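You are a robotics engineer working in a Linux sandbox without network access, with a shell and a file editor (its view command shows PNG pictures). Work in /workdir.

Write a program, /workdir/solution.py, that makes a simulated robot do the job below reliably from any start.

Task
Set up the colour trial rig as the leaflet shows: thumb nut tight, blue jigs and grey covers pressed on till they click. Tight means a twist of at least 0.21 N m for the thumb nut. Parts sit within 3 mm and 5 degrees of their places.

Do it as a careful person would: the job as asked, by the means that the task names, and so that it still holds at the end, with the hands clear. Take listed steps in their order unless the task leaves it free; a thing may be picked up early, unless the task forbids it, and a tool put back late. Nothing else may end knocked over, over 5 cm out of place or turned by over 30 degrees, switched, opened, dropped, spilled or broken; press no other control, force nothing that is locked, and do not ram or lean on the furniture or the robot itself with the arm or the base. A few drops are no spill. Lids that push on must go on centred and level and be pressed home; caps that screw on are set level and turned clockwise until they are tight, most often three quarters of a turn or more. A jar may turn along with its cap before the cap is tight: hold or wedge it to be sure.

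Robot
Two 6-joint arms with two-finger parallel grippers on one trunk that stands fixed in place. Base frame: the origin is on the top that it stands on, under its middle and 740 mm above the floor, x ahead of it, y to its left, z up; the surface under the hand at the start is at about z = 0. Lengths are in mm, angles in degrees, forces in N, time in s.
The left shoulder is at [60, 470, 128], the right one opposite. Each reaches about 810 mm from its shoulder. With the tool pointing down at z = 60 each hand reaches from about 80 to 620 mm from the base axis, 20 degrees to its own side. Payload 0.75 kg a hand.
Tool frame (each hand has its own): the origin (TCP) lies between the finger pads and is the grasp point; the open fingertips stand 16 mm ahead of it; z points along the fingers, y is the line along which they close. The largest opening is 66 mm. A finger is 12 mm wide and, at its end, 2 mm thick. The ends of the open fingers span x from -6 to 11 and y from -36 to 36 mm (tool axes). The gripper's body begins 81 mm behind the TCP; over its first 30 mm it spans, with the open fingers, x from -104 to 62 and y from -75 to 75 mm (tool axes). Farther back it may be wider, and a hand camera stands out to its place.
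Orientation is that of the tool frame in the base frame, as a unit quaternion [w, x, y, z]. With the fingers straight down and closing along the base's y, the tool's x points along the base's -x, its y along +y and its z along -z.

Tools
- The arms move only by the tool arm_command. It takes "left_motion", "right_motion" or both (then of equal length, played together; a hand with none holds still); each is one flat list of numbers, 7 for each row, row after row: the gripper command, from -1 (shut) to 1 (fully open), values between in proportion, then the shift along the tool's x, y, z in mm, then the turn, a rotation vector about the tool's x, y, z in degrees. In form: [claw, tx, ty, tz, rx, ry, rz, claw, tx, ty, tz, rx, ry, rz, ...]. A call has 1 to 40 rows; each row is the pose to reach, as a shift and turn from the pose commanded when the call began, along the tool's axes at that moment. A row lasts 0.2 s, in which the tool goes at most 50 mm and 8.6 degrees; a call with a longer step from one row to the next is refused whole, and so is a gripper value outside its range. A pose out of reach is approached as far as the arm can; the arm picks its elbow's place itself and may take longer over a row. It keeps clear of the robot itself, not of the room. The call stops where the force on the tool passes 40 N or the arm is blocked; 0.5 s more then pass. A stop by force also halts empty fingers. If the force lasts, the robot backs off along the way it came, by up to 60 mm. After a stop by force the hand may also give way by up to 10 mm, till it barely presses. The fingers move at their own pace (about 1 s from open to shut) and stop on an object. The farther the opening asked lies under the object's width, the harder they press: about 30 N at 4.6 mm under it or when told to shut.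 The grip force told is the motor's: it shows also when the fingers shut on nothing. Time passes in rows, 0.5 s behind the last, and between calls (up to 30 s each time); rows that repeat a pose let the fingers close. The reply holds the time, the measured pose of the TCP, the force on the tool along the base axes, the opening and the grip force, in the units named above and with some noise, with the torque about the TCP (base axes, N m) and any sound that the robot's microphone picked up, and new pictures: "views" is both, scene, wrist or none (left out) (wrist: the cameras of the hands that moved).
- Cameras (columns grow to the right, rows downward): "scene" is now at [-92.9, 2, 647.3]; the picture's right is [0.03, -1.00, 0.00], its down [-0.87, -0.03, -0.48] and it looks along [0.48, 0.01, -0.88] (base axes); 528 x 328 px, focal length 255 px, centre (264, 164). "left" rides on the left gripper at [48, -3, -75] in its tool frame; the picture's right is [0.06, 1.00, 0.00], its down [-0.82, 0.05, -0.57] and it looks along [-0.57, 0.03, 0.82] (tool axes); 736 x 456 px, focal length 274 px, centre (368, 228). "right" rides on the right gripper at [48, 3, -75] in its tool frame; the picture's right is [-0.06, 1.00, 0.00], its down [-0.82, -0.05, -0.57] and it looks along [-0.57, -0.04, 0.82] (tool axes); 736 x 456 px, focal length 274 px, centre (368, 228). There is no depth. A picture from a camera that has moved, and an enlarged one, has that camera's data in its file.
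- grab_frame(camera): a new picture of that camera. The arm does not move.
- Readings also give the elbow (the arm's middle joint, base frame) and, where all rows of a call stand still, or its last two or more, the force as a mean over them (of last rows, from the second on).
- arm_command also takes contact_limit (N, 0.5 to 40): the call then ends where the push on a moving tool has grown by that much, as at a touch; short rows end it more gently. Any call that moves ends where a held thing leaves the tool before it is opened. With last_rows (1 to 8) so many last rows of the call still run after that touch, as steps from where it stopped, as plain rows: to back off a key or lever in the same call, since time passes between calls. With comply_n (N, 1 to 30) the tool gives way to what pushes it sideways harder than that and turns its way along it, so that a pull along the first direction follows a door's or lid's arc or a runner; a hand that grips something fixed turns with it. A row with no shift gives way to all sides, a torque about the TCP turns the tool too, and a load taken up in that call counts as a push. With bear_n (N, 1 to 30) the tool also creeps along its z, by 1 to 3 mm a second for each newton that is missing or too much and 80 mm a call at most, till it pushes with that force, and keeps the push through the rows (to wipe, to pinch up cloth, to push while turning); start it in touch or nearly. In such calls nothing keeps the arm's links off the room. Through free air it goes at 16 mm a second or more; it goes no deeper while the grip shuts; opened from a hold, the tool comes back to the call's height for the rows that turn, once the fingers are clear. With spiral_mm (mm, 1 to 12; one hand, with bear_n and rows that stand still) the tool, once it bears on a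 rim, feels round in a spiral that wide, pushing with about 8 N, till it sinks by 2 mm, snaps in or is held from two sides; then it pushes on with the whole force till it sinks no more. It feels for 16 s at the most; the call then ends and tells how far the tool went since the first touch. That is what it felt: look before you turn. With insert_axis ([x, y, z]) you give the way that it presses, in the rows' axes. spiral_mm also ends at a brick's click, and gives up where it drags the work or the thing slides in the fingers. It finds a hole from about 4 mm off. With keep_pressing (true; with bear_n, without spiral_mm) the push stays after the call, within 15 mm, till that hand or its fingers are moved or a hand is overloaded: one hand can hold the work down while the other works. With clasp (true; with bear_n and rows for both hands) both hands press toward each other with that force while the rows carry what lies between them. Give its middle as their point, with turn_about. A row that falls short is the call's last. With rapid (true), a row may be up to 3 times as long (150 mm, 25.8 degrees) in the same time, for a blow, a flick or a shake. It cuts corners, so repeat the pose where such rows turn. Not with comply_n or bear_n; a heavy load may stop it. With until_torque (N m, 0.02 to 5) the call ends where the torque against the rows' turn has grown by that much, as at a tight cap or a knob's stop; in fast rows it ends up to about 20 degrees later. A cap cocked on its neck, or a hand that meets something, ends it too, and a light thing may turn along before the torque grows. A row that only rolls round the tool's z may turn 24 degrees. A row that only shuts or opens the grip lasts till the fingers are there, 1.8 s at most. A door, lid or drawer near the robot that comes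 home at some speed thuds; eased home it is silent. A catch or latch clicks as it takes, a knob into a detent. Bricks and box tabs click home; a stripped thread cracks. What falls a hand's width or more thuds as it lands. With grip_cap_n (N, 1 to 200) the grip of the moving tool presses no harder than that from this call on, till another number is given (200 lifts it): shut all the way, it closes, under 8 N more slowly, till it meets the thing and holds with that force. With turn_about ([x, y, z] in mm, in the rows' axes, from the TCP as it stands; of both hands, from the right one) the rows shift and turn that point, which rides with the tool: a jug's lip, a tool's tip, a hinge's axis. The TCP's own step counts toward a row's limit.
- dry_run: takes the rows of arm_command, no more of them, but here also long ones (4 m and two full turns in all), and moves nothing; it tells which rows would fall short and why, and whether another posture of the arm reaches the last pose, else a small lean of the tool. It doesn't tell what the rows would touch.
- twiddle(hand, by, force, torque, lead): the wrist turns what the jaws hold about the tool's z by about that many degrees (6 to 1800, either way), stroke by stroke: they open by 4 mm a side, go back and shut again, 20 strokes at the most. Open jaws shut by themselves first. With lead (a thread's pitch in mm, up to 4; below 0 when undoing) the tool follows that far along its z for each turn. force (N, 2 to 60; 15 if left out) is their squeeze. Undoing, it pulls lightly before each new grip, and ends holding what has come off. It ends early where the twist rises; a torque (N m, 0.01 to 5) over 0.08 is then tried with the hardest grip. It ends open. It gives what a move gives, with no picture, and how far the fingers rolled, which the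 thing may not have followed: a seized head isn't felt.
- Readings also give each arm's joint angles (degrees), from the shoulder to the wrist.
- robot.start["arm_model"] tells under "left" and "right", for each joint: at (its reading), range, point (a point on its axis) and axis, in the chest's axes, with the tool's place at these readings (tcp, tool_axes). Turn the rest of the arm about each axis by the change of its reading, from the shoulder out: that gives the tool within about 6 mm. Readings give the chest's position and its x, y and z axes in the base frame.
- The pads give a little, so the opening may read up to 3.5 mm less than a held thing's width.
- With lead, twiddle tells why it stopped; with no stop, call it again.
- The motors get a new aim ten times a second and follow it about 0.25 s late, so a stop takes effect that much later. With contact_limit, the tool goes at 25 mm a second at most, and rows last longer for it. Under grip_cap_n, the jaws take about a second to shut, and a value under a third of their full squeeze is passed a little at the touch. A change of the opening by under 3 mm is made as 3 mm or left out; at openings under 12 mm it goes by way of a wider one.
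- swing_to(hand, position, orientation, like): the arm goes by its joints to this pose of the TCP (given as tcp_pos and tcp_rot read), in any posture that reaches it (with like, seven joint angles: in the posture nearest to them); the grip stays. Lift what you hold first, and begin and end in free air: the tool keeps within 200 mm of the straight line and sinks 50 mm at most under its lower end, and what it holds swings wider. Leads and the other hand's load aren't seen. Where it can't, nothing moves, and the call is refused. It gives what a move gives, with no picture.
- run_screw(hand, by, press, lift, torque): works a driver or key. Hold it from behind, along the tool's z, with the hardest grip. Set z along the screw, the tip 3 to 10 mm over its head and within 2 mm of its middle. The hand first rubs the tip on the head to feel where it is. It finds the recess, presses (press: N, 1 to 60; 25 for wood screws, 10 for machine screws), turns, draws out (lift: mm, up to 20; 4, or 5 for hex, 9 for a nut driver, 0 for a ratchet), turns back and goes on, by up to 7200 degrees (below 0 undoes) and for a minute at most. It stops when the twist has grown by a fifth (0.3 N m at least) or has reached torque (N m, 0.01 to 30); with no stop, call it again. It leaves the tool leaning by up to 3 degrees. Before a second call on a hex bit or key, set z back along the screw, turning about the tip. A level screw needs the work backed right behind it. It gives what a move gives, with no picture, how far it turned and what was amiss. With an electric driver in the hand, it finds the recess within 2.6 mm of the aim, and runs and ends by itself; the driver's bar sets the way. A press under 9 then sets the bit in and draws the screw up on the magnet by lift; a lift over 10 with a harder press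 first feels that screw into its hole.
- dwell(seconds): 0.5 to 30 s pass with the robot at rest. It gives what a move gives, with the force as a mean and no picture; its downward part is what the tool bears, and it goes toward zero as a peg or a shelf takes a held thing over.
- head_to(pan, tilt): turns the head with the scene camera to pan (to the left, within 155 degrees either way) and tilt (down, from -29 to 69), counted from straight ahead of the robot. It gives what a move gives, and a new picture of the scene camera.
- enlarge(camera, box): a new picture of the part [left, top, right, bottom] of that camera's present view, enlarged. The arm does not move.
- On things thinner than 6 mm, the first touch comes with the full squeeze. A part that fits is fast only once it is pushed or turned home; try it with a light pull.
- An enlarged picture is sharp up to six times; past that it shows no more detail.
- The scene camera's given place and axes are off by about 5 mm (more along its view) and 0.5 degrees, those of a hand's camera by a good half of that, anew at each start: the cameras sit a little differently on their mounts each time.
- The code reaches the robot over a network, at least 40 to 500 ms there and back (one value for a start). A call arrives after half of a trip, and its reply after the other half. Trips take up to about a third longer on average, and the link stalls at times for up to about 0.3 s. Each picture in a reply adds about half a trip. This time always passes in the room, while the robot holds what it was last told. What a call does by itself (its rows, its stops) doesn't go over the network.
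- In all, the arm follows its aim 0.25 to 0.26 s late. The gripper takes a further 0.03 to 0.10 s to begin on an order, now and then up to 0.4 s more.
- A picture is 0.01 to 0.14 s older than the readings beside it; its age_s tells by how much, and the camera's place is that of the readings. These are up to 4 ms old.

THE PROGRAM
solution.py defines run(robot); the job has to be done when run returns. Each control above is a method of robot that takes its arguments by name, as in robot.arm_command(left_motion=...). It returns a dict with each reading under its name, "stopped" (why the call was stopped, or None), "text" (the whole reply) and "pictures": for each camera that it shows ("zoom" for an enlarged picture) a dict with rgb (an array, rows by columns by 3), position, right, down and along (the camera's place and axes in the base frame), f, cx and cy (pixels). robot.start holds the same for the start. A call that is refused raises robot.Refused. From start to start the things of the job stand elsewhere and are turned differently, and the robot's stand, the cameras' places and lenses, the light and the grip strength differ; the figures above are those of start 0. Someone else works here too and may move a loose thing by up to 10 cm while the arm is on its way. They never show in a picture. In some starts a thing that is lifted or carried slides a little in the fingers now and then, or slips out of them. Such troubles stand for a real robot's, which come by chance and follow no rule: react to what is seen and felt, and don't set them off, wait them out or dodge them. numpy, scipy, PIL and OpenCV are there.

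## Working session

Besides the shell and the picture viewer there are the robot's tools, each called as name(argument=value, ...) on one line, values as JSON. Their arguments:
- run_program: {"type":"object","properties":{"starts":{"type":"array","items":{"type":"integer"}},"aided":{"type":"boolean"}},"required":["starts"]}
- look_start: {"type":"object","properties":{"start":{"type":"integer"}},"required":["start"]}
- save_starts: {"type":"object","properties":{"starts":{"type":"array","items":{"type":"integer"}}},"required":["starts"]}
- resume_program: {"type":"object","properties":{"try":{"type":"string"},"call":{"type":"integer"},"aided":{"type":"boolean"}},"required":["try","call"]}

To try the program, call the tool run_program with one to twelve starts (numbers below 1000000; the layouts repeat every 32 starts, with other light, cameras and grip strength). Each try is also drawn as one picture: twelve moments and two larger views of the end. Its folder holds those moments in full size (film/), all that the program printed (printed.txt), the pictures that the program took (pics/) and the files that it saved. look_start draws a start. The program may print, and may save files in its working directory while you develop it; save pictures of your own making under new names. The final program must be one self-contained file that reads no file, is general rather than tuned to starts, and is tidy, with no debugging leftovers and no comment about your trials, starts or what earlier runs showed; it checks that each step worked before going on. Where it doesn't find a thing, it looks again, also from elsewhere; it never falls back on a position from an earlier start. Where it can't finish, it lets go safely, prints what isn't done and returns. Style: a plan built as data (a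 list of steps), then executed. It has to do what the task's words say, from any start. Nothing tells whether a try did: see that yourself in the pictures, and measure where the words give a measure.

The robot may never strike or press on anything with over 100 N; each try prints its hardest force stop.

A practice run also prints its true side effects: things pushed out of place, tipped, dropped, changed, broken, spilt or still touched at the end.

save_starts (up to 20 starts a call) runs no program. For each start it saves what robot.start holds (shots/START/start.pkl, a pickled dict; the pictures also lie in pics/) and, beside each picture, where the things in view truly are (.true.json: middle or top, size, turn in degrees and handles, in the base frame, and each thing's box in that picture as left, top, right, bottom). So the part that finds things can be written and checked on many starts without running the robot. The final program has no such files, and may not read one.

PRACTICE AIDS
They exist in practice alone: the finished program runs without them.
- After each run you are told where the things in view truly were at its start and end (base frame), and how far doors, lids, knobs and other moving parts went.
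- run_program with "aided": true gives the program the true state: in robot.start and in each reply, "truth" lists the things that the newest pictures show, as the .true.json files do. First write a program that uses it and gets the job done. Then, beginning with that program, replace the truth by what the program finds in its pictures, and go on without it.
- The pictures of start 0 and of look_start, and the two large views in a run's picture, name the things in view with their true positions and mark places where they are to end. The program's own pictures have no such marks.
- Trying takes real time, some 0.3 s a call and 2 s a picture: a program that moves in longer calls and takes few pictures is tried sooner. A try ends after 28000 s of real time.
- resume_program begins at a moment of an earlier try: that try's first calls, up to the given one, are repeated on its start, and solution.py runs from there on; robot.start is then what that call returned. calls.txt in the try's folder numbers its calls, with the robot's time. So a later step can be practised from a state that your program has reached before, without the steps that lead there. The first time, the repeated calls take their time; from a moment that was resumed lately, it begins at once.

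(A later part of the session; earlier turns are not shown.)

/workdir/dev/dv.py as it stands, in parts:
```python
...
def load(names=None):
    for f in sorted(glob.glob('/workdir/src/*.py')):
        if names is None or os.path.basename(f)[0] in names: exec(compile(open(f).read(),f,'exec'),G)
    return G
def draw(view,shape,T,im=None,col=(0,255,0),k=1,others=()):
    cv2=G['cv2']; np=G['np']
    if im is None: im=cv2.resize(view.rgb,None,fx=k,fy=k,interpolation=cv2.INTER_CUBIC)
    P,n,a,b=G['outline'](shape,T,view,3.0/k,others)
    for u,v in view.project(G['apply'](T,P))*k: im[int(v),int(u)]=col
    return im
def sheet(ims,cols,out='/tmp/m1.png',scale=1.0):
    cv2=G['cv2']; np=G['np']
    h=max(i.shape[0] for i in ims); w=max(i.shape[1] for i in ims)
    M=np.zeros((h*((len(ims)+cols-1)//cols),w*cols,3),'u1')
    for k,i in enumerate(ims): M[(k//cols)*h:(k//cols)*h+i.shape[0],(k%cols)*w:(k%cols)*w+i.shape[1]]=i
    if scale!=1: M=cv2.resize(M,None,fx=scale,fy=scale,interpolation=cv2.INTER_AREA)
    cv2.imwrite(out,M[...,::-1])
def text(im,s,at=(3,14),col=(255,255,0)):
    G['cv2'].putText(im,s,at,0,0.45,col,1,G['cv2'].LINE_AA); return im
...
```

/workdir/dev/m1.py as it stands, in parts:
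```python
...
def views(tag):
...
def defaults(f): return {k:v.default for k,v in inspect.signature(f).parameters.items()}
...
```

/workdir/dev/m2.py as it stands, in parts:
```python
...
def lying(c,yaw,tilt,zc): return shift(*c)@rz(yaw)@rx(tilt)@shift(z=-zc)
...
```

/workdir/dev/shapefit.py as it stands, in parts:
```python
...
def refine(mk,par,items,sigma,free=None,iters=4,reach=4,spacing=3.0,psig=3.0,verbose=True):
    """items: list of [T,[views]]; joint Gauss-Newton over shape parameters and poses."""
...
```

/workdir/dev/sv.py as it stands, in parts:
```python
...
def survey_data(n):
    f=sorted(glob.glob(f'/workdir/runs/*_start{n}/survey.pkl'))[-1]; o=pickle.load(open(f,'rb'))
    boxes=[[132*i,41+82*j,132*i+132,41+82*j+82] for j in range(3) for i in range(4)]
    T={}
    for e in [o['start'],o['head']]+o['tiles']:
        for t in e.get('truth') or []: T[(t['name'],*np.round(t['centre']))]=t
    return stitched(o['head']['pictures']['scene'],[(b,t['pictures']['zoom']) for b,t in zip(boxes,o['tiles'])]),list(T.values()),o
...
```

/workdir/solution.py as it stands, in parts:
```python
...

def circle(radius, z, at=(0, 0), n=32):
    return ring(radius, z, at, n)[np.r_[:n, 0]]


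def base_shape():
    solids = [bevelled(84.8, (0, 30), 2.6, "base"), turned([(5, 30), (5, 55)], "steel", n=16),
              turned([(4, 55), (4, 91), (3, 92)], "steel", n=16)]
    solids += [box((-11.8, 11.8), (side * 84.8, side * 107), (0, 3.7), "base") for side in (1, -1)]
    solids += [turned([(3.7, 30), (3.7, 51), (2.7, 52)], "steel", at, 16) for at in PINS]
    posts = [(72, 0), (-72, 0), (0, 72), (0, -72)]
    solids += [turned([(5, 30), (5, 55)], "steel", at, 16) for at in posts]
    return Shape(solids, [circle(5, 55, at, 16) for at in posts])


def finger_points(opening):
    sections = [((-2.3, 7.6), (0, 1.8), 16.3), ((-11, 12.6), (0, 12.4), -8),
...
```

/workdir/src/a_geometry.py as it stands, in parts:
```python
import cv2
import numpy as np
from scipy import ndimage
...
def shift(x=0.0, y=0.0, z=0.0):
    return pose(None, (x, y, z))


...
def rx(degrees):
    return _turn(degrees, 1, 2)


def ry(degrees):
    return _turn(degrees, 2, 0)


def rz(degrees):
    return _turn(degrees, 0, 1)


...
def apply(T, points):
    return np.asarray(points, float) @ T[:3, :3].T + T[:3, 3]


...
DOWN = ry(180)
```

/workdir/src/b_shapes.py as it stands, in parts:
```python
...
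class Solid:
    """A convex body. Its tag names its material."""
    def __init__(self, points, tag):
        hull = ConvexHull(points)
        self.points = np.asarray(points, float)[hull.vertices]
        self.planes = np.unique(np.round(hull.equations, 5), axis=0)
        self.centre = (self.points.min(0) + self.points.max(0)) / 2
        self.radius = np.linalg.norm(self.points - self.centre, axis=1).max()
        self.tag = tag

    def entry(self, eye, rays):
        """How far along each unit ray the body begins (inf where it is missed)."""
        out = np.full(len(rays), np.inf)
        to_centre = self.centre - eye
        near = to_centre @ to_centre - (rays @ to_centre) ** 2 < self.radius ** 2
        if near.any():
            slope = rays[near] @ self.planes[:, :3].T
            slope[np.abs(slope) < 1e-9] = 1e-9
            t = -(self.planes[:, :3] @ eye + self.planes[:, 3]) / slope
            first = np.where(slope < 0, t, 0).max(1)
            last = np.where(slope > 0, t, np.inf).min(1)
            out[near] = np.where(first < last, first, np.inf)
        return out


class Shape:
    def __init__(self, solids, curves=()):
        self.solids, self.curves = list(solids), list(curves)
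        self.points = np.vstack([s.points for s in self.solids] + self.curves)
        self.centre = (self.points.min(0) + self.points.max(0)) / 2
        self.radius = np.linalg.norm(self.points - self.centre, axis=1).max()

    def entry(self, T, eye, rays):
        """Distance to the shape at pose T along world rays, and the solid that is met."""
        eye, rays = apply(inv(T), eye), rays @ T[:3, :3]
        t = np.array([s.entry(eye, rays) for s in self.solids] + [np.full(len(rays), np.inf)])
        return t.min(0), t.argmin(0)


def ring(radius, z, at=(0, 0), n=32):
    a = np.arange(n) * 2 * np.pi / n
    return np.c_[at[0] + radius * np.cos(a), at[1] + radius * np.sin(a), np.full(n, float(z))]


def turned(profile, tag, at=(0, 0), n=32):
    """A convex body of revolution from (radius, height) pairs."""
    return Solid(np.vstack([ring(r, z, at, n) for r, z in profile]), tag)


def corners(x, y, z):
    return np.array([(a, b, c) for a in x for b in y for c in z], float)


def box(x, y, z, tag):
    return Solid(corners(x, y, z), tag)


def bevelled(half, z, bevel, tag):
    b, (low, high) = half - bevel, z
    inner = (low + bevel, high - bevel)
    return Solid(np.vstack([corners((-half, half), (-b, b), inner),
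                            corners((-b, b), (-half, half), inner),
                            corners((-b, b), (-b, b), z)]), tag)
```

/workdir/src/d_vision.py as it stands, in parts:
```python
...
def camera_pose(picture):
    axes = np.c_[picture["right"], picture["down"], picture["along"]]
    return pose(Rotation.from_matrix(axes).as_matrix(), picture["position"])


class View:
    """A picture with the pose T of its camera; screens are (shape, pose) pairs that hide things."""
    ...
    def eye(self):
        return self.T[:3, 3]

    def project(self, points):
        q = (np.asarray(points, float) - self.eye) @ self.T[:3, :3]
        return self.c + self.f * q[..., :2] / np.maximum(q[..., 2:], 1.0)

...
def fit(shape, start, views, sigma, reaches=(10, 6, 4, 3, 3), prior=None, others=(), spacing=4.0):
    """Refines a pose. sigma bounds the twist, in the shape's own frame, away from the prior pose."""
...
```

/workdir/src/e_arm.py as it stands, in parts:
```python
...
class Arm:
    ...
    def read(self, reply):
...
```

View /tmp/m1.png

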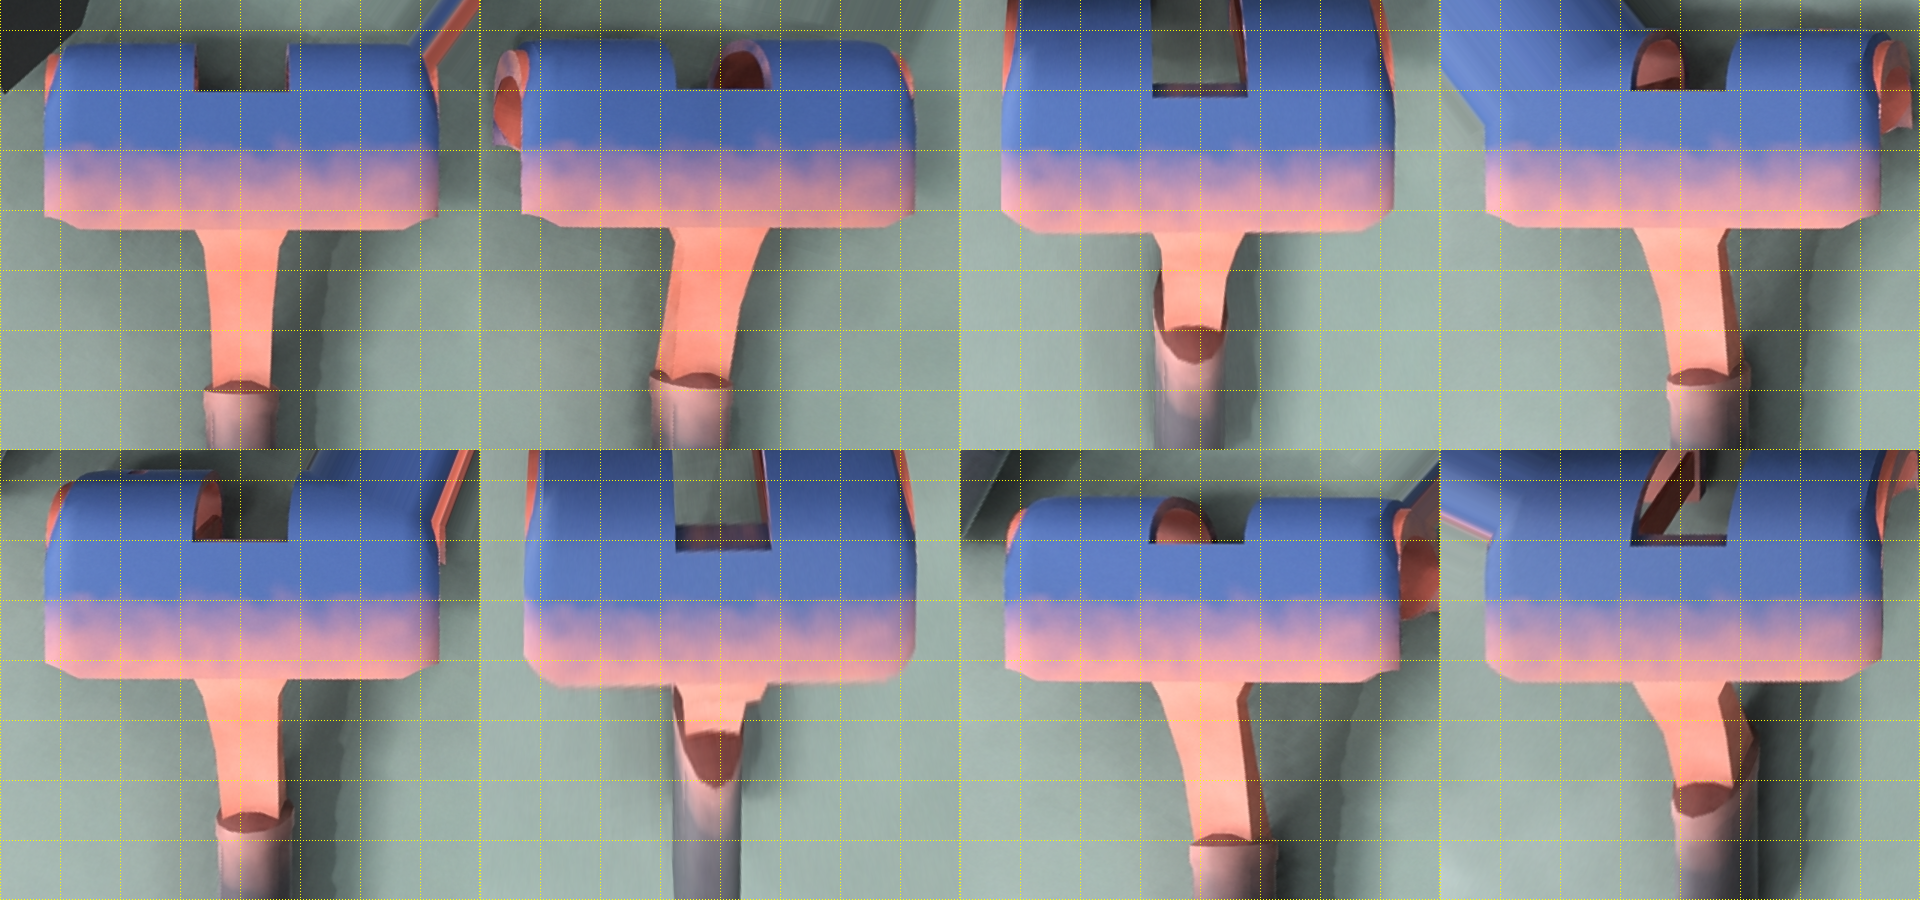

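View /tmp/m2.png

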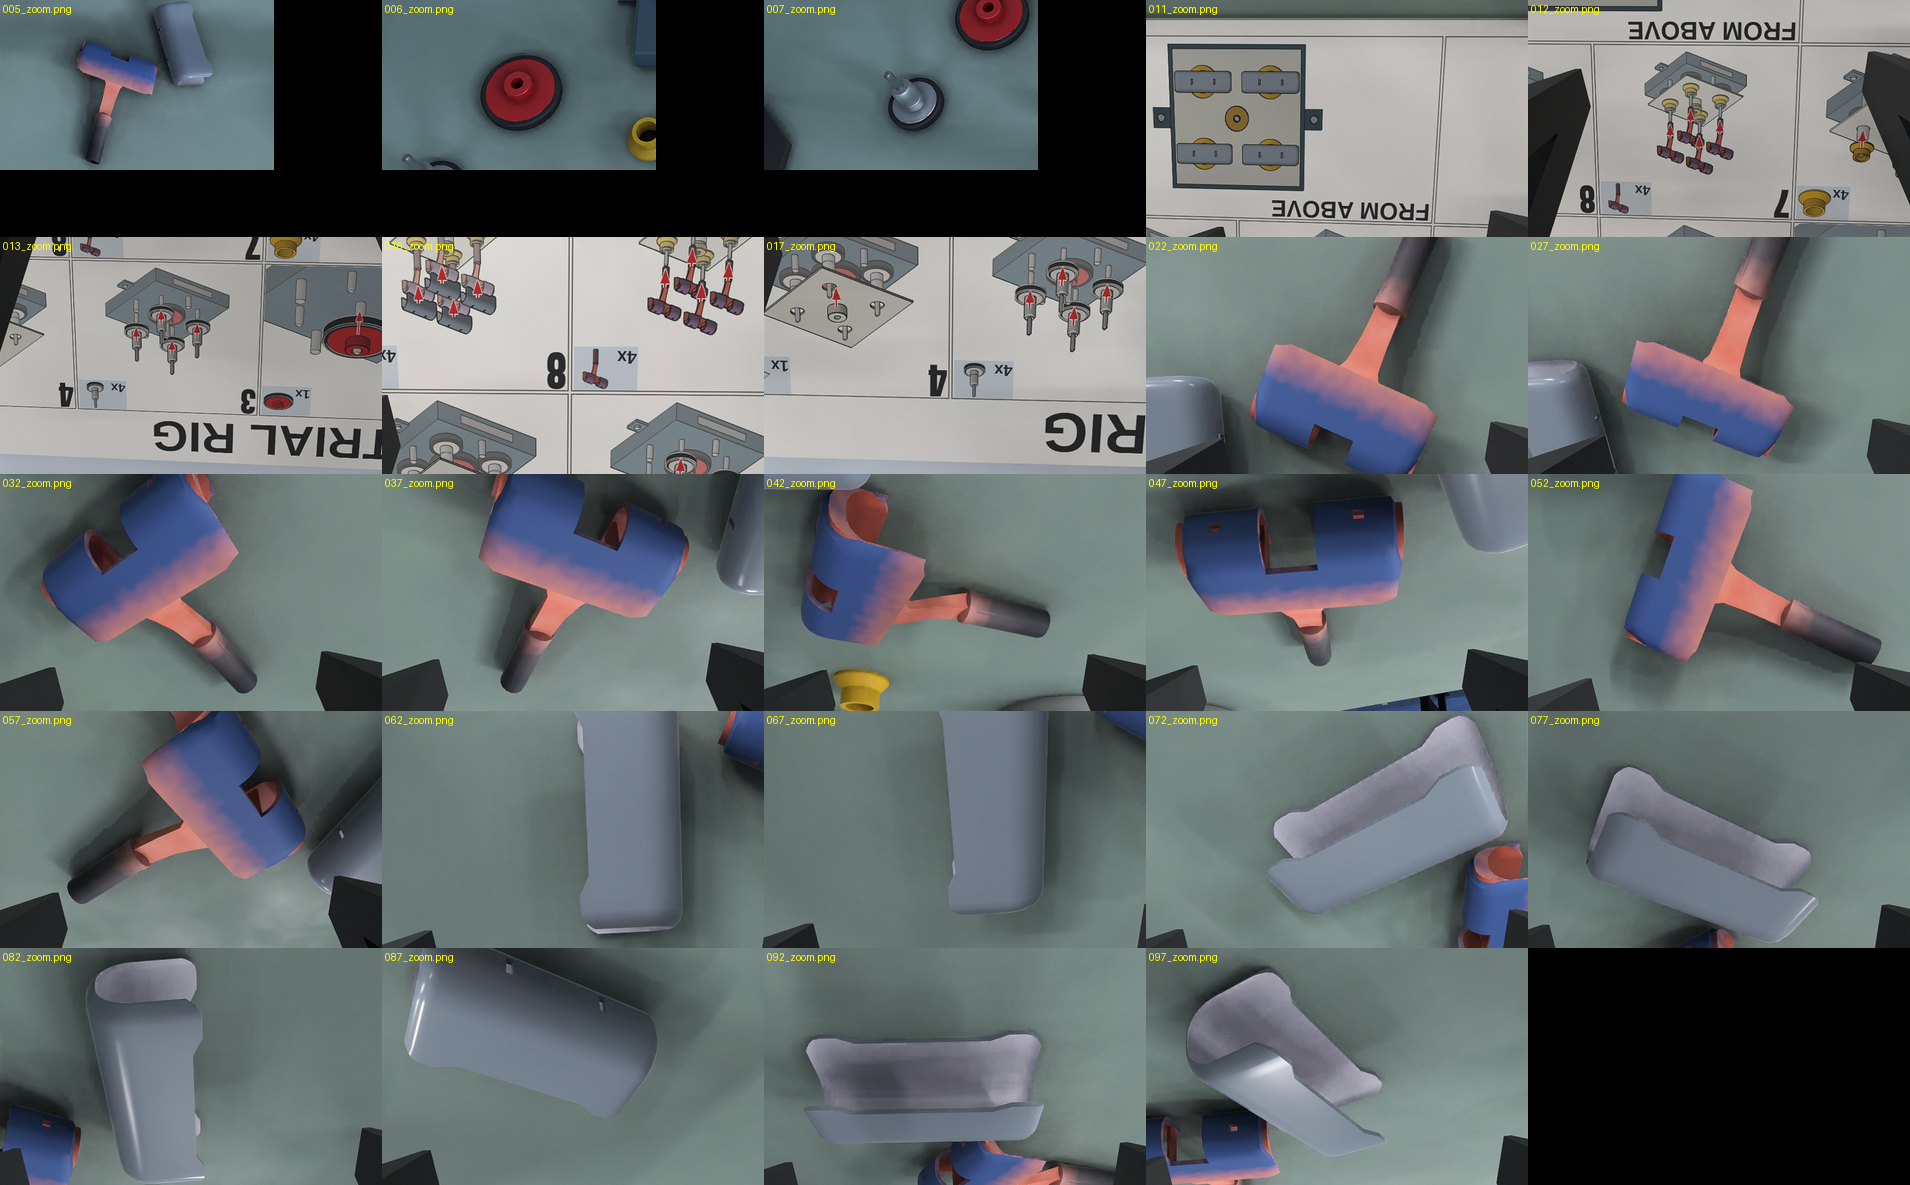

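```bash
cd /workdir && cat > dev/m3.py <<'E'
import sys; sys.path.insert(0,'/workdir/dev')
from m2 import *
def jig(rs=6.1,zs=41,n0=5.2,n1=6.2,n2=7.7,y0=0,y1=6,t0=3,t1=3,z1=64,zb=66.8,zb2=69,ab=27,zf=81,rc=10,Z=100,a=29,a2=33,e=33,re=7.7,g=8,zg=90,yc=0,ze=88,dr=1.6):
    th=np.radians(np.arange(0,181,22.5)); zc=Z-rc
    def arch(r): return [(yc+r*np.cos(q),zc+r*np.sin(q)) for q in th]
    S=[turned([(rs,0),(rs,zs)],'stem',n=16)]
    S+=[Solid(np.vstack([corners((-n0,n0),(y0-t0,y0+t0),[zs]),corners((-n1,n1),(y1-t1,y1+t1),[z1])]),'head')]
    S+=[Solid(np.vstack([corners((-n1,n1),(y1-t1,y1+t1),[z1]),corners((-n2,n2),(yc+rc-4,yc+rc),[zb])]),'head')]
    for s in(1,-1):
        P=[(s*x,y,z) for x in(g,a) for y,z in arch(rc)+[(yc-rc,zf),(yc+rc,zf)]]+[(s*(a+2),y,z) for y,z in arch(rc-dr)]+[(s*e,y,z) for y,z in arch(re)]+[(s*a2,yc+k*(rc-1),zf) for k in(1,-1)]
        S+=[Solid(np.array(P),'head')]
    S+=[Solid(np.vstack([corners((-ab,ab),(yc+rc-2,yc+rc),[zb]),corners((-a2,a2),(yc+rc-2,yc+rc-.8),[zb2,zf]),corners((-a,a),(yc+rc-2,yc+rc),[zb2,zg])]),'head')]
    return Shape(S)
def cover(a=36,w=12.3,Z=31,t=1.5,h=3,f0=22,f1=26,f2=33,hc=3,a1=31,dr=2.2,we=11.5,rc=12.3):
    th=np.radians(np.arange(0,181,18)); zc=Z-rc
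    def arch(d): return [((w-d)*np.cos(q),zc+(rc-d)*np.sin(q)) for q in th]
    S=[Solid(np.array([(s*x,y,z) for s in(1,-1) for x,d in((a1,0),((a1+2*a)/3,dr*.4),(a,dr)) for y,z in arch(d)]),'cover')]
    for k in(1,-1):
        S+=[Solid(np.vstack([corners((-a1,a1),(k*w,k*(w-t)),(h,zc)),corners((-a,a),(k*we,k*(we-t)),(h,zc))]),'cover')]
        for s in(1,-1):
            S+=[Solid(np.vstack([corners((s*f0,s*a1),(k*w,k*(w-t)),[h+2,h]),corners((s*f1,s*f2),(k*w,k*(w-t)),[0]),corners([s*a],(k*we,k*(we-t)),[hc,h+2])]),'cover')]
    return Shape(S)
def rack(a=29.5,b=98.5,h=10,bv=2,r=3.3,H=35,d=52):
    S=[Solid(np.vstack([corners((-a,a),(-b+bv,b-bv),(bv,h-bv)),corners((-a+bv,a-bv),(-b,b),(bv,h-bv)),corners((-a+bv,a-bv),(-b+bv,b-bv),(0,h))]),'black')]
    return Shape(S+[turned([(r,h),(r,H-1),(r-1,H)],'steel',(0,k*d),12) for k in(-1.5,-.5,.5,1.5)])
if __name__=='__main__':
    ims=[]
    V=views('jig'); _,T=pickle.load(open('/tmp/jig.pkl','rb')); T=fit(jig(),T,V,[3,3,3,3,4,3],(10,8,6,5)).T
    items=[[T,[v]] for v in V]
    par=refine(jig,defaults(jig),items,[.3,.3,.3,.2,.2,.2],iters=6,reach=6,verbose=False); print(par)
    T=fit(jig(**par),T,V,[3,3,3,3,4,3],(8,6,5)).T; print(np.round(T,3))
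    ims+=[draw(items[k][1][0],jig(**par),items[k][0]) for k in(0,1,5,7)]
    V=views('cover'); S=cover(); best=[]
    for yaw in (0,180):
        T=lying((301,-463,12.3),yaw,90,15.5); F=fit(S,T,V,[3,3,3,.3,4,.3],(30,24,16,10,6),spacing=8); best.append((F.support,yaw,F.T))
    s,yaw,T=max(best,key=lambda b:b[0]); print(s,yaw); items=[[T,[v]] for v in V]
    par=refine(cover,defaults(cover),items,[.4,.4,.4,.2,.2,.2],iters=6,reach=7,verbose=False); print(par)
    T=fit(cover(**par),T,V,[3,3,3,3,4,3],(8,6,5)).T; print(np.round(T,3))
    ims+=[draw(i[1][0],cover(**par),i[0]) for i in items]
    V=views('rack'); S=rack(); best=[]
    for yaw in range(0,180,6):
        T=shift(469,-240,0)@rz(yaw); F=fit(S,T,V,[5,5,.3,.1,.1,4],(20,16,10,6),spacing=8); best.append((F.support,yaw,F.T))
    s,yaw,T=max(best,key=lambda b:b[0]); print(s,yaw,T[:3,3]); items=[[T,[v]] for v in V]
    par=refine(rack,defaults(rack),items,[.4,.4,.4,.2,.2,.2],iters=8,reach=7,verbose=False); print(par)
    ims+=[draw(i[1][0],rack(**par),i[0]) for i in items]
    sheet(ims,4,'/tmp/m1.png',0.66)
E
time python3 dev/m3.py
```

```text
{'rs': 6.15, 'zs': 40.64, 'n0': 4.77, 'n1': 5.97, 'n2': 7.73, 'y0': -0.0, 'y1': 7.41, 't0': 3.15, 't1': 1.46, 'z1': 63.18, 'zb': 67.39, 'zb2': 69.92, 'ab': 26.55, 'zf': 80.97, 'rc': 10.09, 'Z': 99.83, 'a': 28.55, 'a2': 32.81, 'e': 32.89, 're': 7.9, 'g': 7.99, 'zg': 90.22, 'yc': -0.32, 'ze': 88.0, 'dr': 1.6}
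[[ 3.85000e-01 -4.10000e-02  9.22000e-01  5.99150e+01]
 [ 9.23000e-01  1.70000e-02 -3.85000e-01 -1.62298e+02]
 [ 0.00000e+00  9.99000e-01  4.40000e-02  6.83200e+00]
 [ 0.00000e+00  0.00000e+00  0.00000e+00  1.00000e+00]]
0.3487112522125244 0
{'a': 35.58, 'w': 12.86, 'Z': 31.46, 't': 1.97, 'h': 2.91, 'f0': 20.4, 'f1': 26.03, 'f2': 32.43, 'hc': 3.14, 'a1': 31.09, 'dr': 2.21, 'we': 11.48, 'rc': 12.75}
[[ 1.00000e+00  3.00000e-03 -1.40000e-02  3.04679e+02]
 [-1.40000e-02 -3.20000e-02 -9.99000e-01 -4.48104e+02]
 [-3.00000e-03  9.99000e-01 -3.20000e-02  1.21100e+01]
 [ 0.00000e+00  0.00000e+00  0.00000e+00  1.00000e+00]]
0.36364641785621643 174 [ 469.15868865 -239.6006726    -0.576606  ]
{'a': 30.24, 'b': 99.33, 'h': 9.91, 'bv': 1.93, 'r': 3.28, 'H': 35.14, 'd': 51.93}
real	0m24.502s
user	0m28.615s
sys	0m0.220s
```

View /tmp/m1.png

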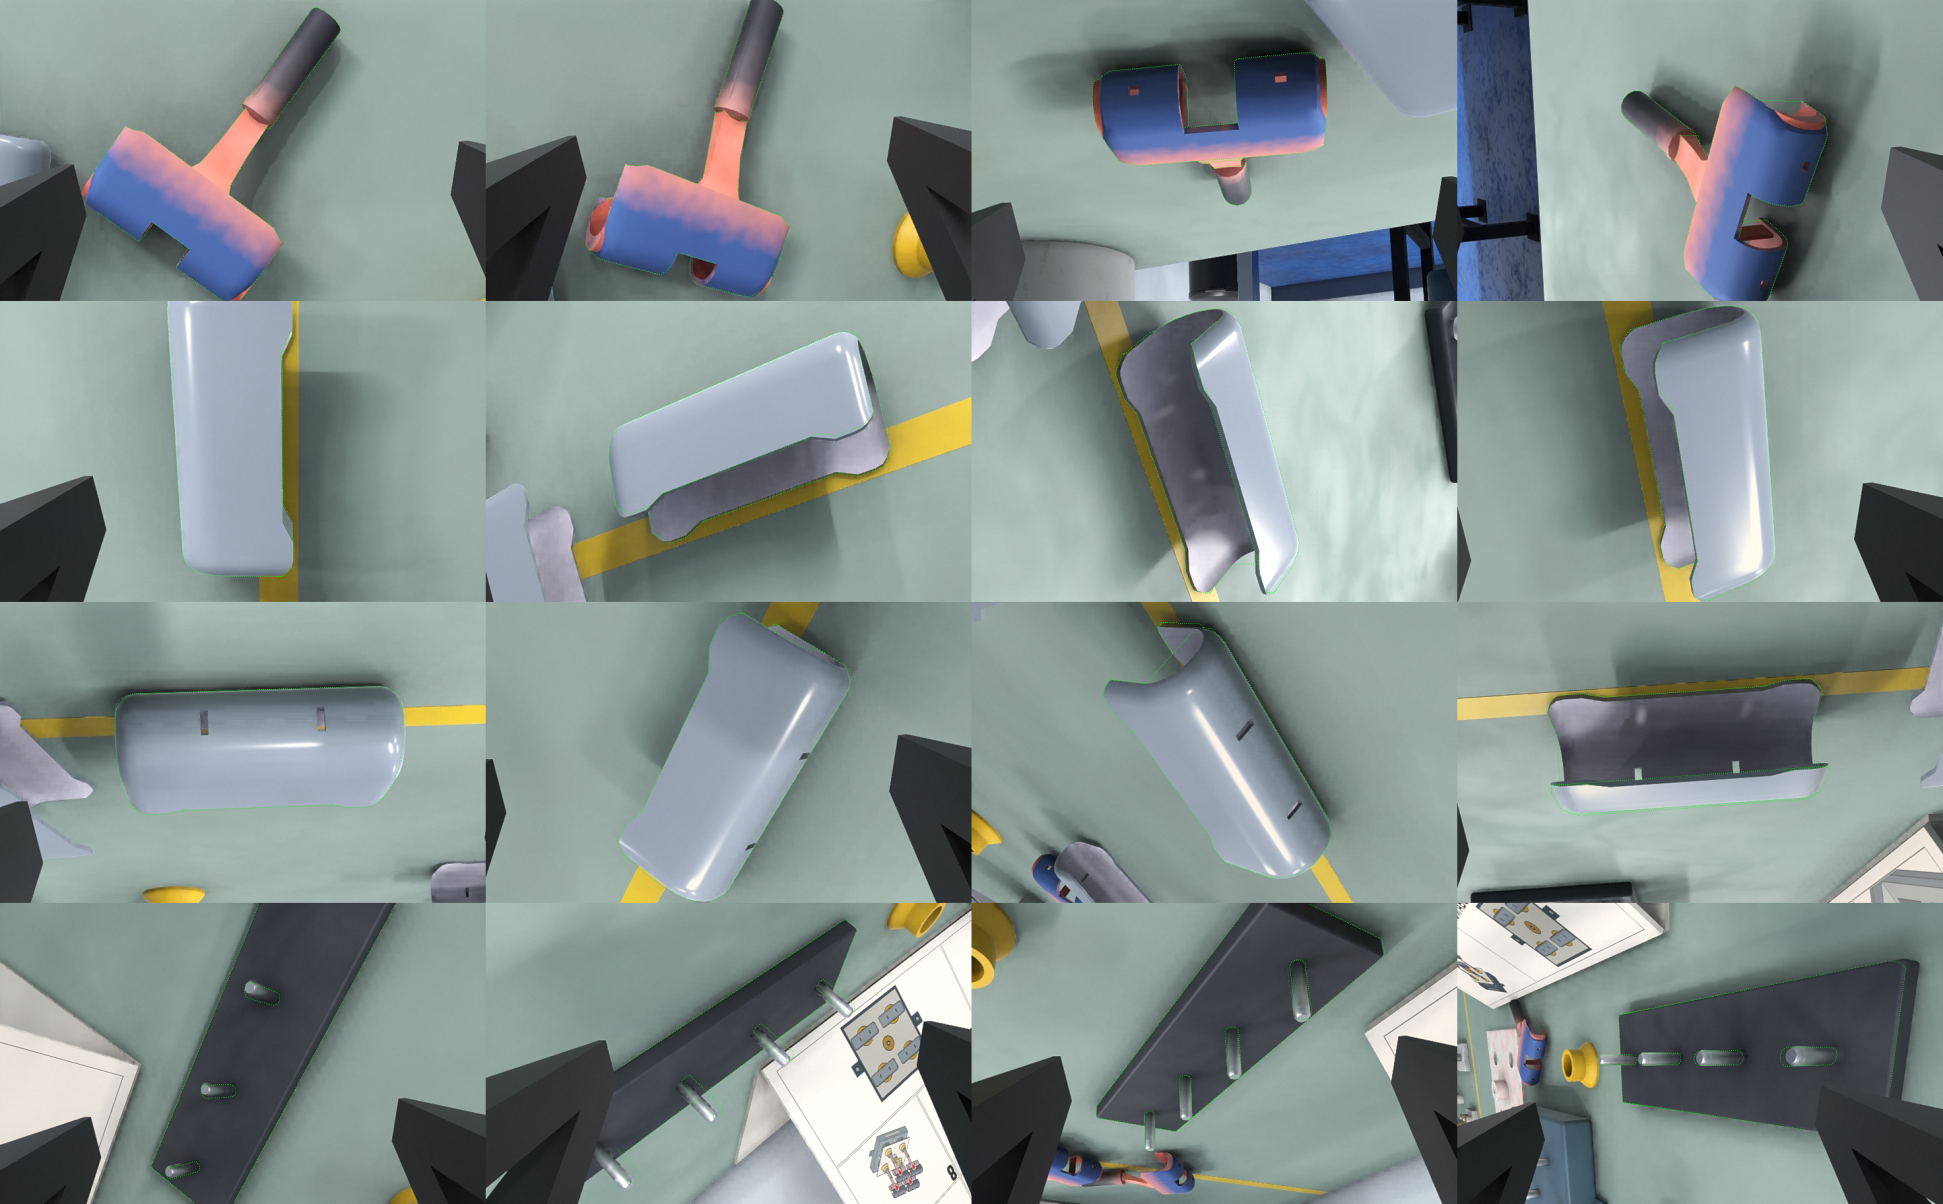

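```bash
cd /workdir && cat > dev/t1.py <<'E'
import sys; sys.path.insert(0,'/workdir/dev')
from sv import *
ims=[]
for n in (0,5,7,14):
    p,T,o=survey_data(n); ims.append(text(cv2.resize(p['rgb'][:1100,100:2012],None,fx=.5,fy=.5,interpolation=cv2.INTER_AREA),str(n)))
sheet(ims,2,'/tmp/m1.png')
E
python3 dev/t1.py
```

```text
(no output)
```

View /tmp/m1.png

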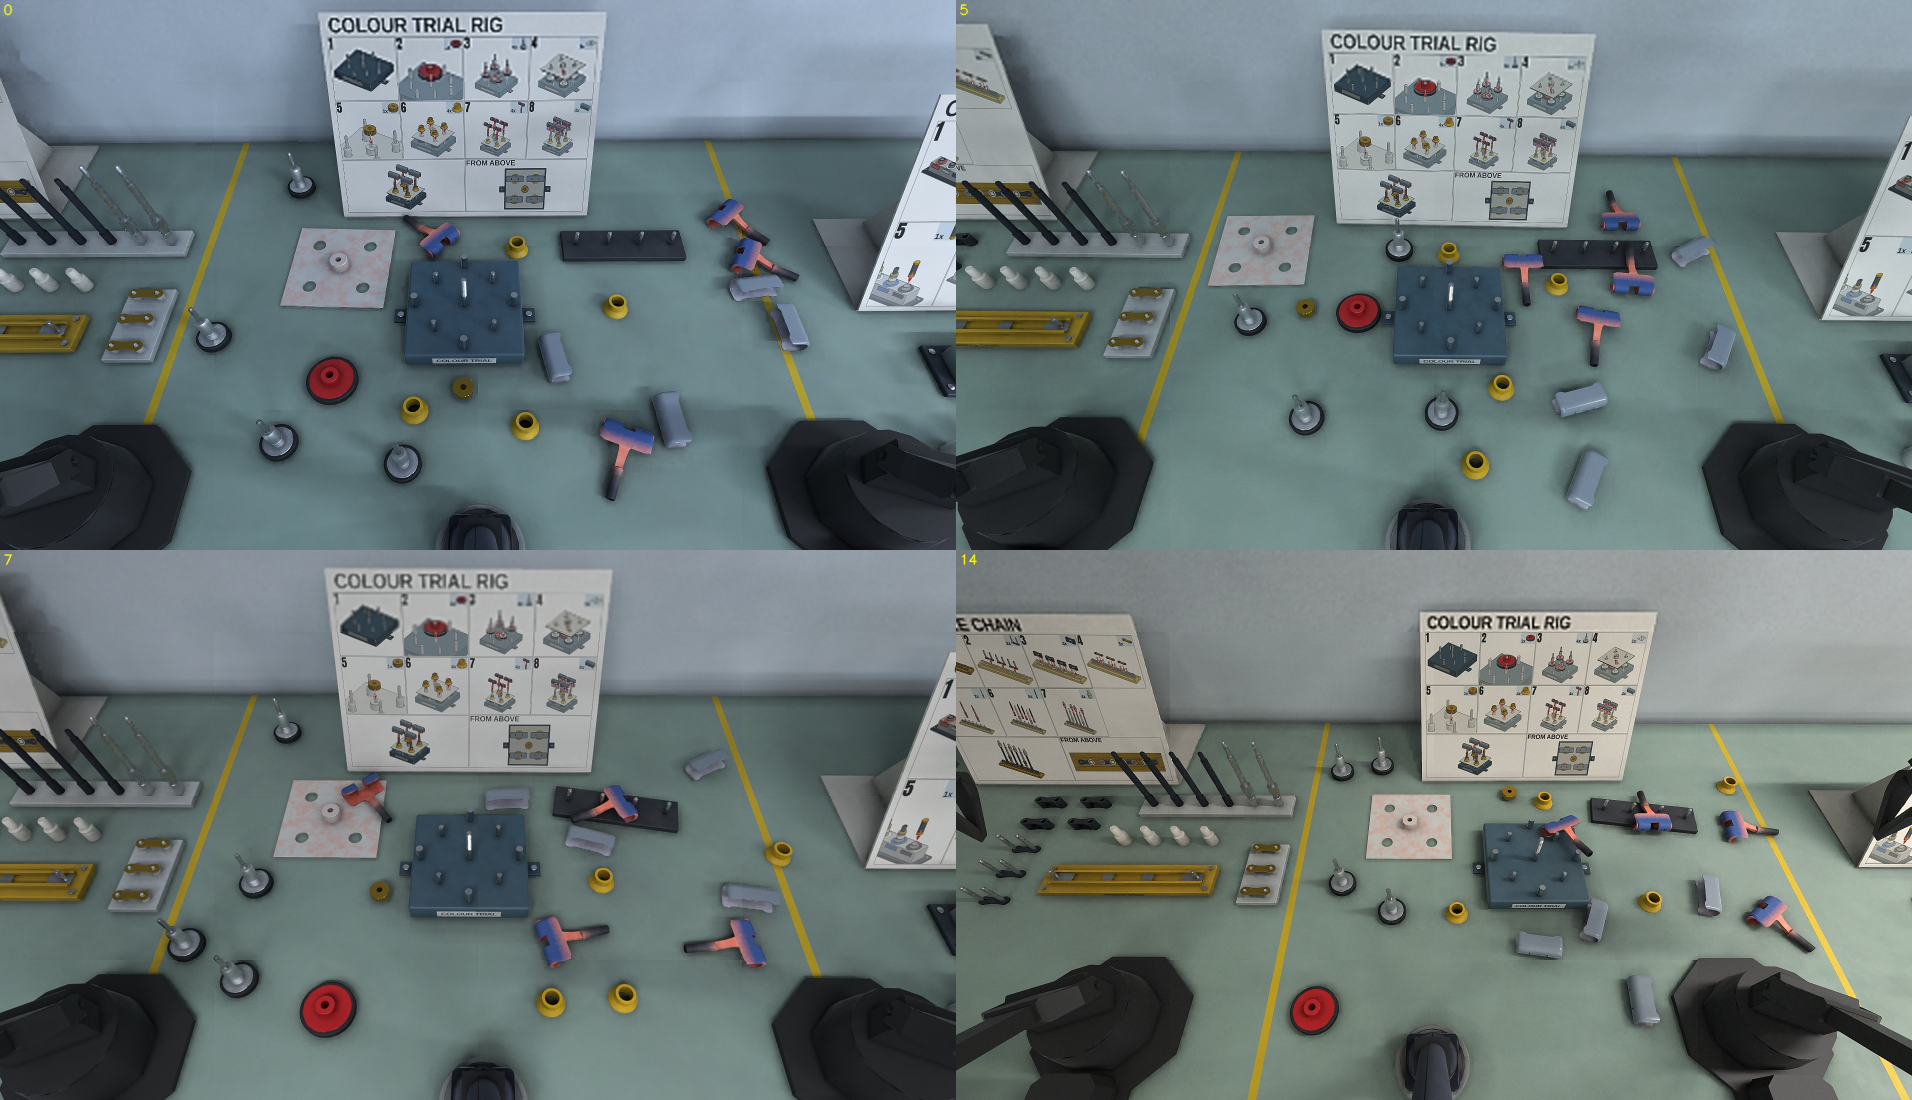

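```bash
cd /workdir && cat > dev/t1.py <<'E'
import sys; sys.path.insert(0,'/workdir/dev')
from sv import *; from shapefit import refine
from scipy.optimize import least_squares
C={0:[(345,216),(587,213),(606,13),(319,12)],5:[(1337-956,224),(1567-956,227),(1595-956,35),(1322-956,30)],7:[(348,221),(593,221),(612,20),(325,19)],14:[(1422-956,230),(1622-956,230),(1657-956,62),(1420-956,62)]}
def leaflet(w=210,h=280,d=100):
    return Shape([Solid(np.array([(x,y,z) for y in(-w,w) for x,z in((0,0),(d,h),(d+2,h-1),(3,0))],float),'paper')])
items=[]
for n,c in C.items():
    p,T,o=survey_data(n); v=View(p,camera_pose(p)); c=np.array(c,float)*2+(100,0)
    def P(x): return apply(shift(x[0],x[1],0)@rz(x[2]),[(0,x[3],0),(0,-x[3],0),(x[5],-x[3],x[4]),(x[5],x[3],x[4])])
    r=least_squares(lambda x:(v.project(P(x))-c).ravel(),[540,0,0,200,280,100]); print(n,r.x.round(1),np.abs(r.fun).max().round(1))
    items.append([shift(r.x[0],r.x[1],0)@rz(r.x[2]),[v]])
    for t in T:
        if t['name']=='trial jig' and t['tilt']!=87: print(t)
E
python3 dev/t1.py; cat runs/017_start0/calls.txt | head -12 | cut -c1-250; python3 - <<'E'
import pickle
o=pickle.load(open('/workdir/runs/006_start0/log.pkl','rb'))
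print(o[5]['text'][:2500])
E
```

```text
0 [547.6  22.2   0.6 210.8 258.7 152.1] 2.3
5 [540.2 -34.1  -1.6 212.5 261.8 155.8] 1.5
7 [536.   14.    0.  210.4 252.3 158.6] 1.0
{'name': 'trial jig', 'centre': [462.0, 180.0, 13.0], 'size': [66.0, 20.0, 100.0], 'yaw': -53.0, 'tilt': 90, 'foot_top_z': [3.0, 23.0]}
{'name': 'trial jig', 'centre': [441.0, -188.0, 18.0], 'size': [66.0, 20.0, 100.0], 'yaw': 20.0, 'tilt': 86, 'foot_top_z': [5.0, 31.0]}
14 [ 560.6 -184.3    0.   210.   259.8  150.5] 0.2
{'name': 'trial jig', 'centre': [373.0, -249.0, 49.0], 'size': [66.0, 20.0, 100.0], 'yaw': 114.0, 'tilt': 103, 'foot_top_z': [28.0, 70.0]}
1 3.7 s arm_command
2 9.0 s arm_command
3 16.6 s arm_command
4 23.2 s arm_command
5 29.0 s arm_command
6 35.3 s arm_command
7 43.6 s arm_command
8 50.2 s arm_command
9 56.2 s arm_command
10 61.8 s arm_command
11 66.1 s arm_command
12 71.9 s arm_command
6.00 times; it has an f, cx and cy of its own
```

```bash
cd /workdir && python3 - <<'E'
import re
s=open('src/b_shapes.py').read()
s=s.replace('''        self.planes = np.unique(np.round(hull.equations, 5), axis=0)
        self.centre = (self.points.min(0) + self.points.max(0)) / 2
        self.radius = np.linalg.norm(self.points - self.centre, axis=1).max()
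        self.tag = tag
''','''        self.planes = np.unique(np.round(hull.equations, 5), axis=0)
        self.facets, self.normals = hull.points[hull.simplices], hull.equations[:, :3]
        self.low, self.high = self.points.min(0), self.points.max(0)
        self.centre = (self.low + self.high) / 2
        self.radius = np.linalg.norm(self.points - self.centre, axis=1).max()
        self.tag = tag

    def gap(self, points, reach):
        """How far the nearest of the points lies outside the body (reach at the most)."""
        near = points[np.all((points > self.low - reach) & (points < self.high + reach), axis=1)]
        return (near @ self.planes[:, :3].T + self.planes[:, 3]).max(1).min(initial=reach)

    def surface(self, spacing):
        """Points spread over the body's faces, with their normals."""
        samples = []
        for facet, normal in zip(self.facets, self.normals):
            n = int(np.linalg.norm(facet - np.roll(facet, 1, 0), axis=1).max() / spacing * 1.5) + 1
            a, b = np.triu_indices(n + 1)
            samples.append(np.c_[np.c_[a, b - a, n - b] @ facet / n, np.tile(normal, (len(a), 1))])
        samples = np.random.default_rng(0).permutation(np.vstack(samples))
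        return samples[np.unique(np.floor(samples[:, :3] / spacing), axis=0, return_index=True)[1]]
''')
s=s.replace('''class Shape:
    def __init__(self, solids, curves=()):
        self.solids, self.curves = list(solids), list(curves)
''','''class Shape:
    def __init__(self, solids, curves=(), spacing=3.0):
        self.solids, self.curves, self.spacing = list(solids), list(curves), spacing
''')
s=s.replace('''    def entry(self, T, eye, rays):
''','''    @functools.cached_property
    def cloud(self):
        return np.vstack([s.surface(self.spacing)[:, :3] for s in self.solids])

    def entry(self, T, eye, rays):
''')
s=s.replace('''def ring(radius''','''def joined(members):
    """One shape from (shape, pose) pairs."""
    return Shape([Solid(apply(T, s.points), s.tag) for shape, T in members for s in shape.solids],
                 [apply(T, curve) for shape, T in members for curve in shape.curves])


def ring(radius''')
s=s[:s.index('def bevelled')]+'''def circle(radius, z, at=(0, 0), n=32):
    return ring(radius, z, at, n)[np.r_[:n, 0]]


def bevelled(x, y, height, bevel, tag):
    a, b, inner = x - bevel, y - bevel, (bevel, height - bevel)
    return Solid(np.vstack([corners((-x, x), (-b, b), inner), corners((-a, a), (-y, y), inner),
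                            corners((-a, a), (-b, b), (0, height))]), tag)


def arch(x, radius, z):
    """A half circle across y that bulges upward from height z."""
    a = np.radians(np.arange(0, 181, 18))
    return np.c_[np.full(len(a), float(x)), radius * np.cos(a), z + radius * np.sin(a)]
'''
open('src/b_shapes.py','w').write(s)
s=open('src/a_geometry.py').read()
s=s.replace('import cv2\n','import functools\nimport itertools\n\nimport cv2\n',1)
open('src/a_geometry.py','w').write(s)
E
cat > src/c_parts.py <<'E'
# --------------------------------------------------------------------------
# The hand and the things of the job
# --------------------------------------------------------------------------

FINGERTIP, PAD_MIDDLE = 16.3, 2.2
PINS = [(a * 42.43, b * 42.43) for a in (1, -1) for b in (1, -1)]
BOTH = (1, -1)


def finger_points(opening):
    sections = [((-2.3, 7.6), (0, 1.8), FINGERTIP), ((-11, 12.6), (0, 12.4), -8),
                ((-21, 19), (4, 26), -35), ((-27, 26), (8, 32), -75)]
    points = np.vstack([corners(x, y, [z]) for x, y, z in sections]) + (0, opening / 2, 0)
    return points, points * (1, -1, 1)


FINGER = Solid(finger_points(0)[0], "hand")
PALM = Shape([box((-28, 28), (-75, 75), (-100, -75), "hand"), box((20, 62), (-22, 22), (-105, -66), "hand"),
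              box((-104, -20), (-23, 23), (-128, -83), "hand"), box((-42, 42), (-42, 42), (-235, -100), "hand")])


def base_shape():
    posts = [(72, 0), (-72, 0), (0, 72), (0, -72)]
    solids = [bevelled(84.8, 84.8, 30, 2.6, "base"), turned([(5, 30), (5, 55)], "steel", n=16),
              turned([(4, 55), (4, 91), (3, 92)], "steel", n=16)]
    solids += [box((-11.8, 11.8), (side * 84.8, side * 107), (0, 3.7), "base") for side in BOTH]
    solids += [turned([(3.7, 30), (3.7, 51), (2.7, 52)], "steel", at, 16) for at in PINS]
    solids += [turned([(5, 30), (5, 55)], "steel", at, 16) for at in posts]
    return Shape(solids, [circle(5, 55, at, 16) for at in posts], 5)


def rack_shape():
    pins = [turned([(3.3, 10), (3.3, 34), (2.3, 35)], "steel", (0, 52 * k), 12) for k in (-1.5, -0.5, 0.5, 1.5)]
    return Shape([bevelled(30, 99.5, 10, 2, "black")] + pins, spacing=4)


def tyre(radius):
    return turned([(radius - 1.4, 0), (radius, 1.4), (radius, 10.5), (radius - 1.4, 11.9)], "black")


def spindle_shape():
    return Shape([tyre(24), turned([(19.9, 11.9), (19.9, 12)], "steel"),
                  turned([(9, 12), (9, 48), (6.3, 50.7)], "steel", n=24),
                  turned([(3.4, 50.7), (3.4, 80), (2.4, 81)], "steel", n=16)])


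def jig_shape():
    """The stem runs along z and the head along x; the head's long wall is on the +y side."""
    neck = [corners((-4.8, 4.8), (-3, 3), [40.6]), corners((-6, 6), (5.9, 8.9), [63.2]),
            corners((-7.7, 7.7), (6, 10), [67.3])]
    wall = [corners((-26.6, 26.6), (8, 10), [67.3]), corners((-32.8, 32.8), (8, 9.2), (69.8, 81)),
            corners((-28.6, 28.6), (8, 10), (69.8, 90.2))]
    solids = [turned([(6.15, 0), (6.15, 40.6)], "stem", n=16), Solid(np.vstack(neck[:2]), "jig"),
              Solid(np.vstack(neck[1:]), "jig"), Solid(np.vstack(wall), "jig")]
    for side in BOTH:
        barrel = [arch(8, 10, 90), arch(28.6, 10, 90), arch(32.9, 7.9, 90),
                  corners((8, 28.6), (-10, 10), [81]), corners([32.8], (-9, 9), [81])]
        solids.append(Solid(np.vstack(barrel) * (side, 1, 1), "jig"))
    return Shape(solids)


def cover_shape():
    """Standing on its four feet, with its length along x."""
    crown = [arch(side * x, radius, 18.7) for side in BOTH for x, radius in ((31, 12.6), (34, 11.8), (35.7, 10.5))]
    wall = np.vstack([corners((-31, 31), (10.8, 12.6), (2.9, 18.7)), corners((-35.7, 35.7), (9.6, 11.4), (2.9, 18.7))])
    foot = np.vstack([corners((20.5, 31), (10.8, 12.6), (2.9, 5)), corners((26, 32.4), (10.8, 12.6), [0]),
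                      corners([35.7], (9.6, 11.4), (3, 5))])
    return Shape([Solid(np.vstack(crown), "cover")] + [Solid(wall * (1, side, 1), "cover") for side in BOTH]
                 + [Solid(foot * (end, side, 1), "cover") for end in BOTH for side in BOTH])


class Grasp:
    """A tool pose in a thing's frame: a point of the thing lies between the pads, depth behind their tips."""

    def __init__(self, point, turn, depth, width, cost=0.0, middle=PAD_MIDDLE):
        self.T = shift(*point) @ turn @ DOWN @ shift(-middle, 0, depth - FINGERTIP)
        self.width, self.cost = width, cost


def from_above(height, depth, width, yaws=(0,), leans=(0, 10, -10, 20, -20, 30, -30, 40)):
    return [Grasp((0, 0, height), rz(yaw) @ ry(lean), depth - abs(lean) / 20, width, abs(lean) / 12)
            for yaw in yaws for lean in leans]


class Kind:
    """rests are its poses on a table; turns are the yaws that leave it looking the same."""

    def __init__(self, name, shape, count, grasps=(), rests=(np.eye(4),), turns=range(0, 360, 15)):
        self.name, self.shape, self.count = name, shape, count
        self.grasps, self.rests, self.turns = grasps, rests, turns
        self.round = len(turns) > 4


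BASE = Kind("base", base_shape(), 1, turns=(0, 180))
RACK = Kind("rack", rack_shape(), 1, turns=(0, 180))
LEAFLET = Kind("leaflet", Shape([Solid(np.vstack([corners((0, 190), (-210, 210), [0]),
                                                  corners([150], (-210, 210), [260])]), "white")], spacing=10),
               1, turns=(0,))
WHEEL = Kind("drive wheel", Shape([tyre(35.6), turned([(30.9, 11.9), (30.9, 12)], "red"),
                                   turned([(12, 12), (12, 24.1)], "red")], [circle(5.4, 24.1)]),
             1, from_above(19.5, 5, 24))
SPINDLE = Kind("wheel spindle", spindle_shape(), 4, from_above(35, 10, 18))
SHIELD = Kind("spray shield", Shape([box((-80, 80), (-80, 80), (0, 2.3), "white"),
                                     turned([(13.9, 2.3), (13.9, 18.6)], "white")],
                                    [circle(4.6, 18.6)] + [circle(10.5, 2.3, at) for at in PINS], 4),
              1, from_above(11.5, 6.5, 27.8, range(0, 90, 15)), turns=(0, 90, 180, 270))
NUT = Kind("thumb nut", Shape([turned([(14.8, 0), (14.8, 15.2)], "brass")], [circle(4.4, 15.2), circle(14.7, 15.2)]),
           1, from_above(8.5, 5.5, 29.6))
CONE = Kind("drip cone", Shape([turned([(18.9, 0), (18.9, 2), (13, 9)], "yellow"),
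                                turned([(13, 9), (13, 20)], "yellow")], [circle(9.5, 20)]),
            4, from_above(15.5, 5, 26))
JIG = Kind("trial jig", jig_shape(), 4,
           [Grasp((0, 0, at), rz(yaw) @ ry(lean), 4.5, 12.3, abs(lean - 50) / 10 + abs(at - 29) / 6)
            for at in (29, 34, 22) for lean in (50, 56, 63, 70) for yaw in (90, -90)],
           [shift(0, 50, 6.15) @ rx(87.5), shift(0, -50, 6.15) @ rx(-87.5)], (0,))
COVER = Kind("primed cover", cover_shape(), 4, from_above(19, 6, 25.2),
             [shift(0, 15.6, 12.6) @ rx(90), np.eye(4)], (0, 180))
E
python3 - <<'E'
import sys,time; sys.path.insert(0,'/workdir/dev')
from dv import *; globals().update(load('abc'))
np.set_printoptions(precision=2,suppress=True)
t=time.time()
for k in (BASE,RACK,LEAFLET,WHEEL,SPINDLE,SHIELD,NUT,CONE,JIG,COVER): print(k.name,len(k.shape.cloud),len(k.grasps),[apply(R,k.shape.points)[:,2].min().round(2) for R in k.rests])
print(time.time()-t)
for g in JIG.grasps[:8]:
    T=JIG.rests[0]@g.T; print(T[:3,2],T[:3,0],apply(T,FINGER.points)[:,2].min().round(1),apply(T,PALM.points)[:,2].min().round(1))
E
```

```text
base 3448 0 [np.float64(0.0)]
rack 1896 0 [np.float64(0.0)]
leaflet 3971 0 [np.float64(0.0)]
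drive wheel 2118 8 [np.float64(0.0)]
wheel spindle 1358 8 [np.float64(0.0)]
spray shield 1869 48 [np.float64(0.0)]
thumb nut 320 8 [np.float64(0.0)]
drip cone 565 8 [np.float64(0.0)]
trial jig 1358 24 [np.float64(-0.31), np.float64(-0.9)]
primed cover 1410 8 [np.float64(0.0), np.float64(0.0)]
0.5009698867797852
[-0.    0.61 -0.79] [-0.   -0.79 -0.61] 0.6 32.7
[-0.    0.68  0.74] [-0.   -0.74  0.68] -76.3 -204.4
[-0.    0.52 -0.85] [-0.   -0.85 -0.52] 0.8 42.5
[-0.    0.59  0.8 ] [-0.   -0.8   0.59] -79.7 -217.3
[-0.    0.41 -0.91] [-0.   -0.91 -0.41] 1.1 53.4
[-0.    0.49  0.87] [-0.   -0.87  0.49] -82.5 -229.2
[-0.    0.3  -0.95] [-0.   -0.95 -0.3 ] 1.5 63.6
[-0.    0.38  0.92] [-0.   -0.92  0.38] -84.0 -237.5
```

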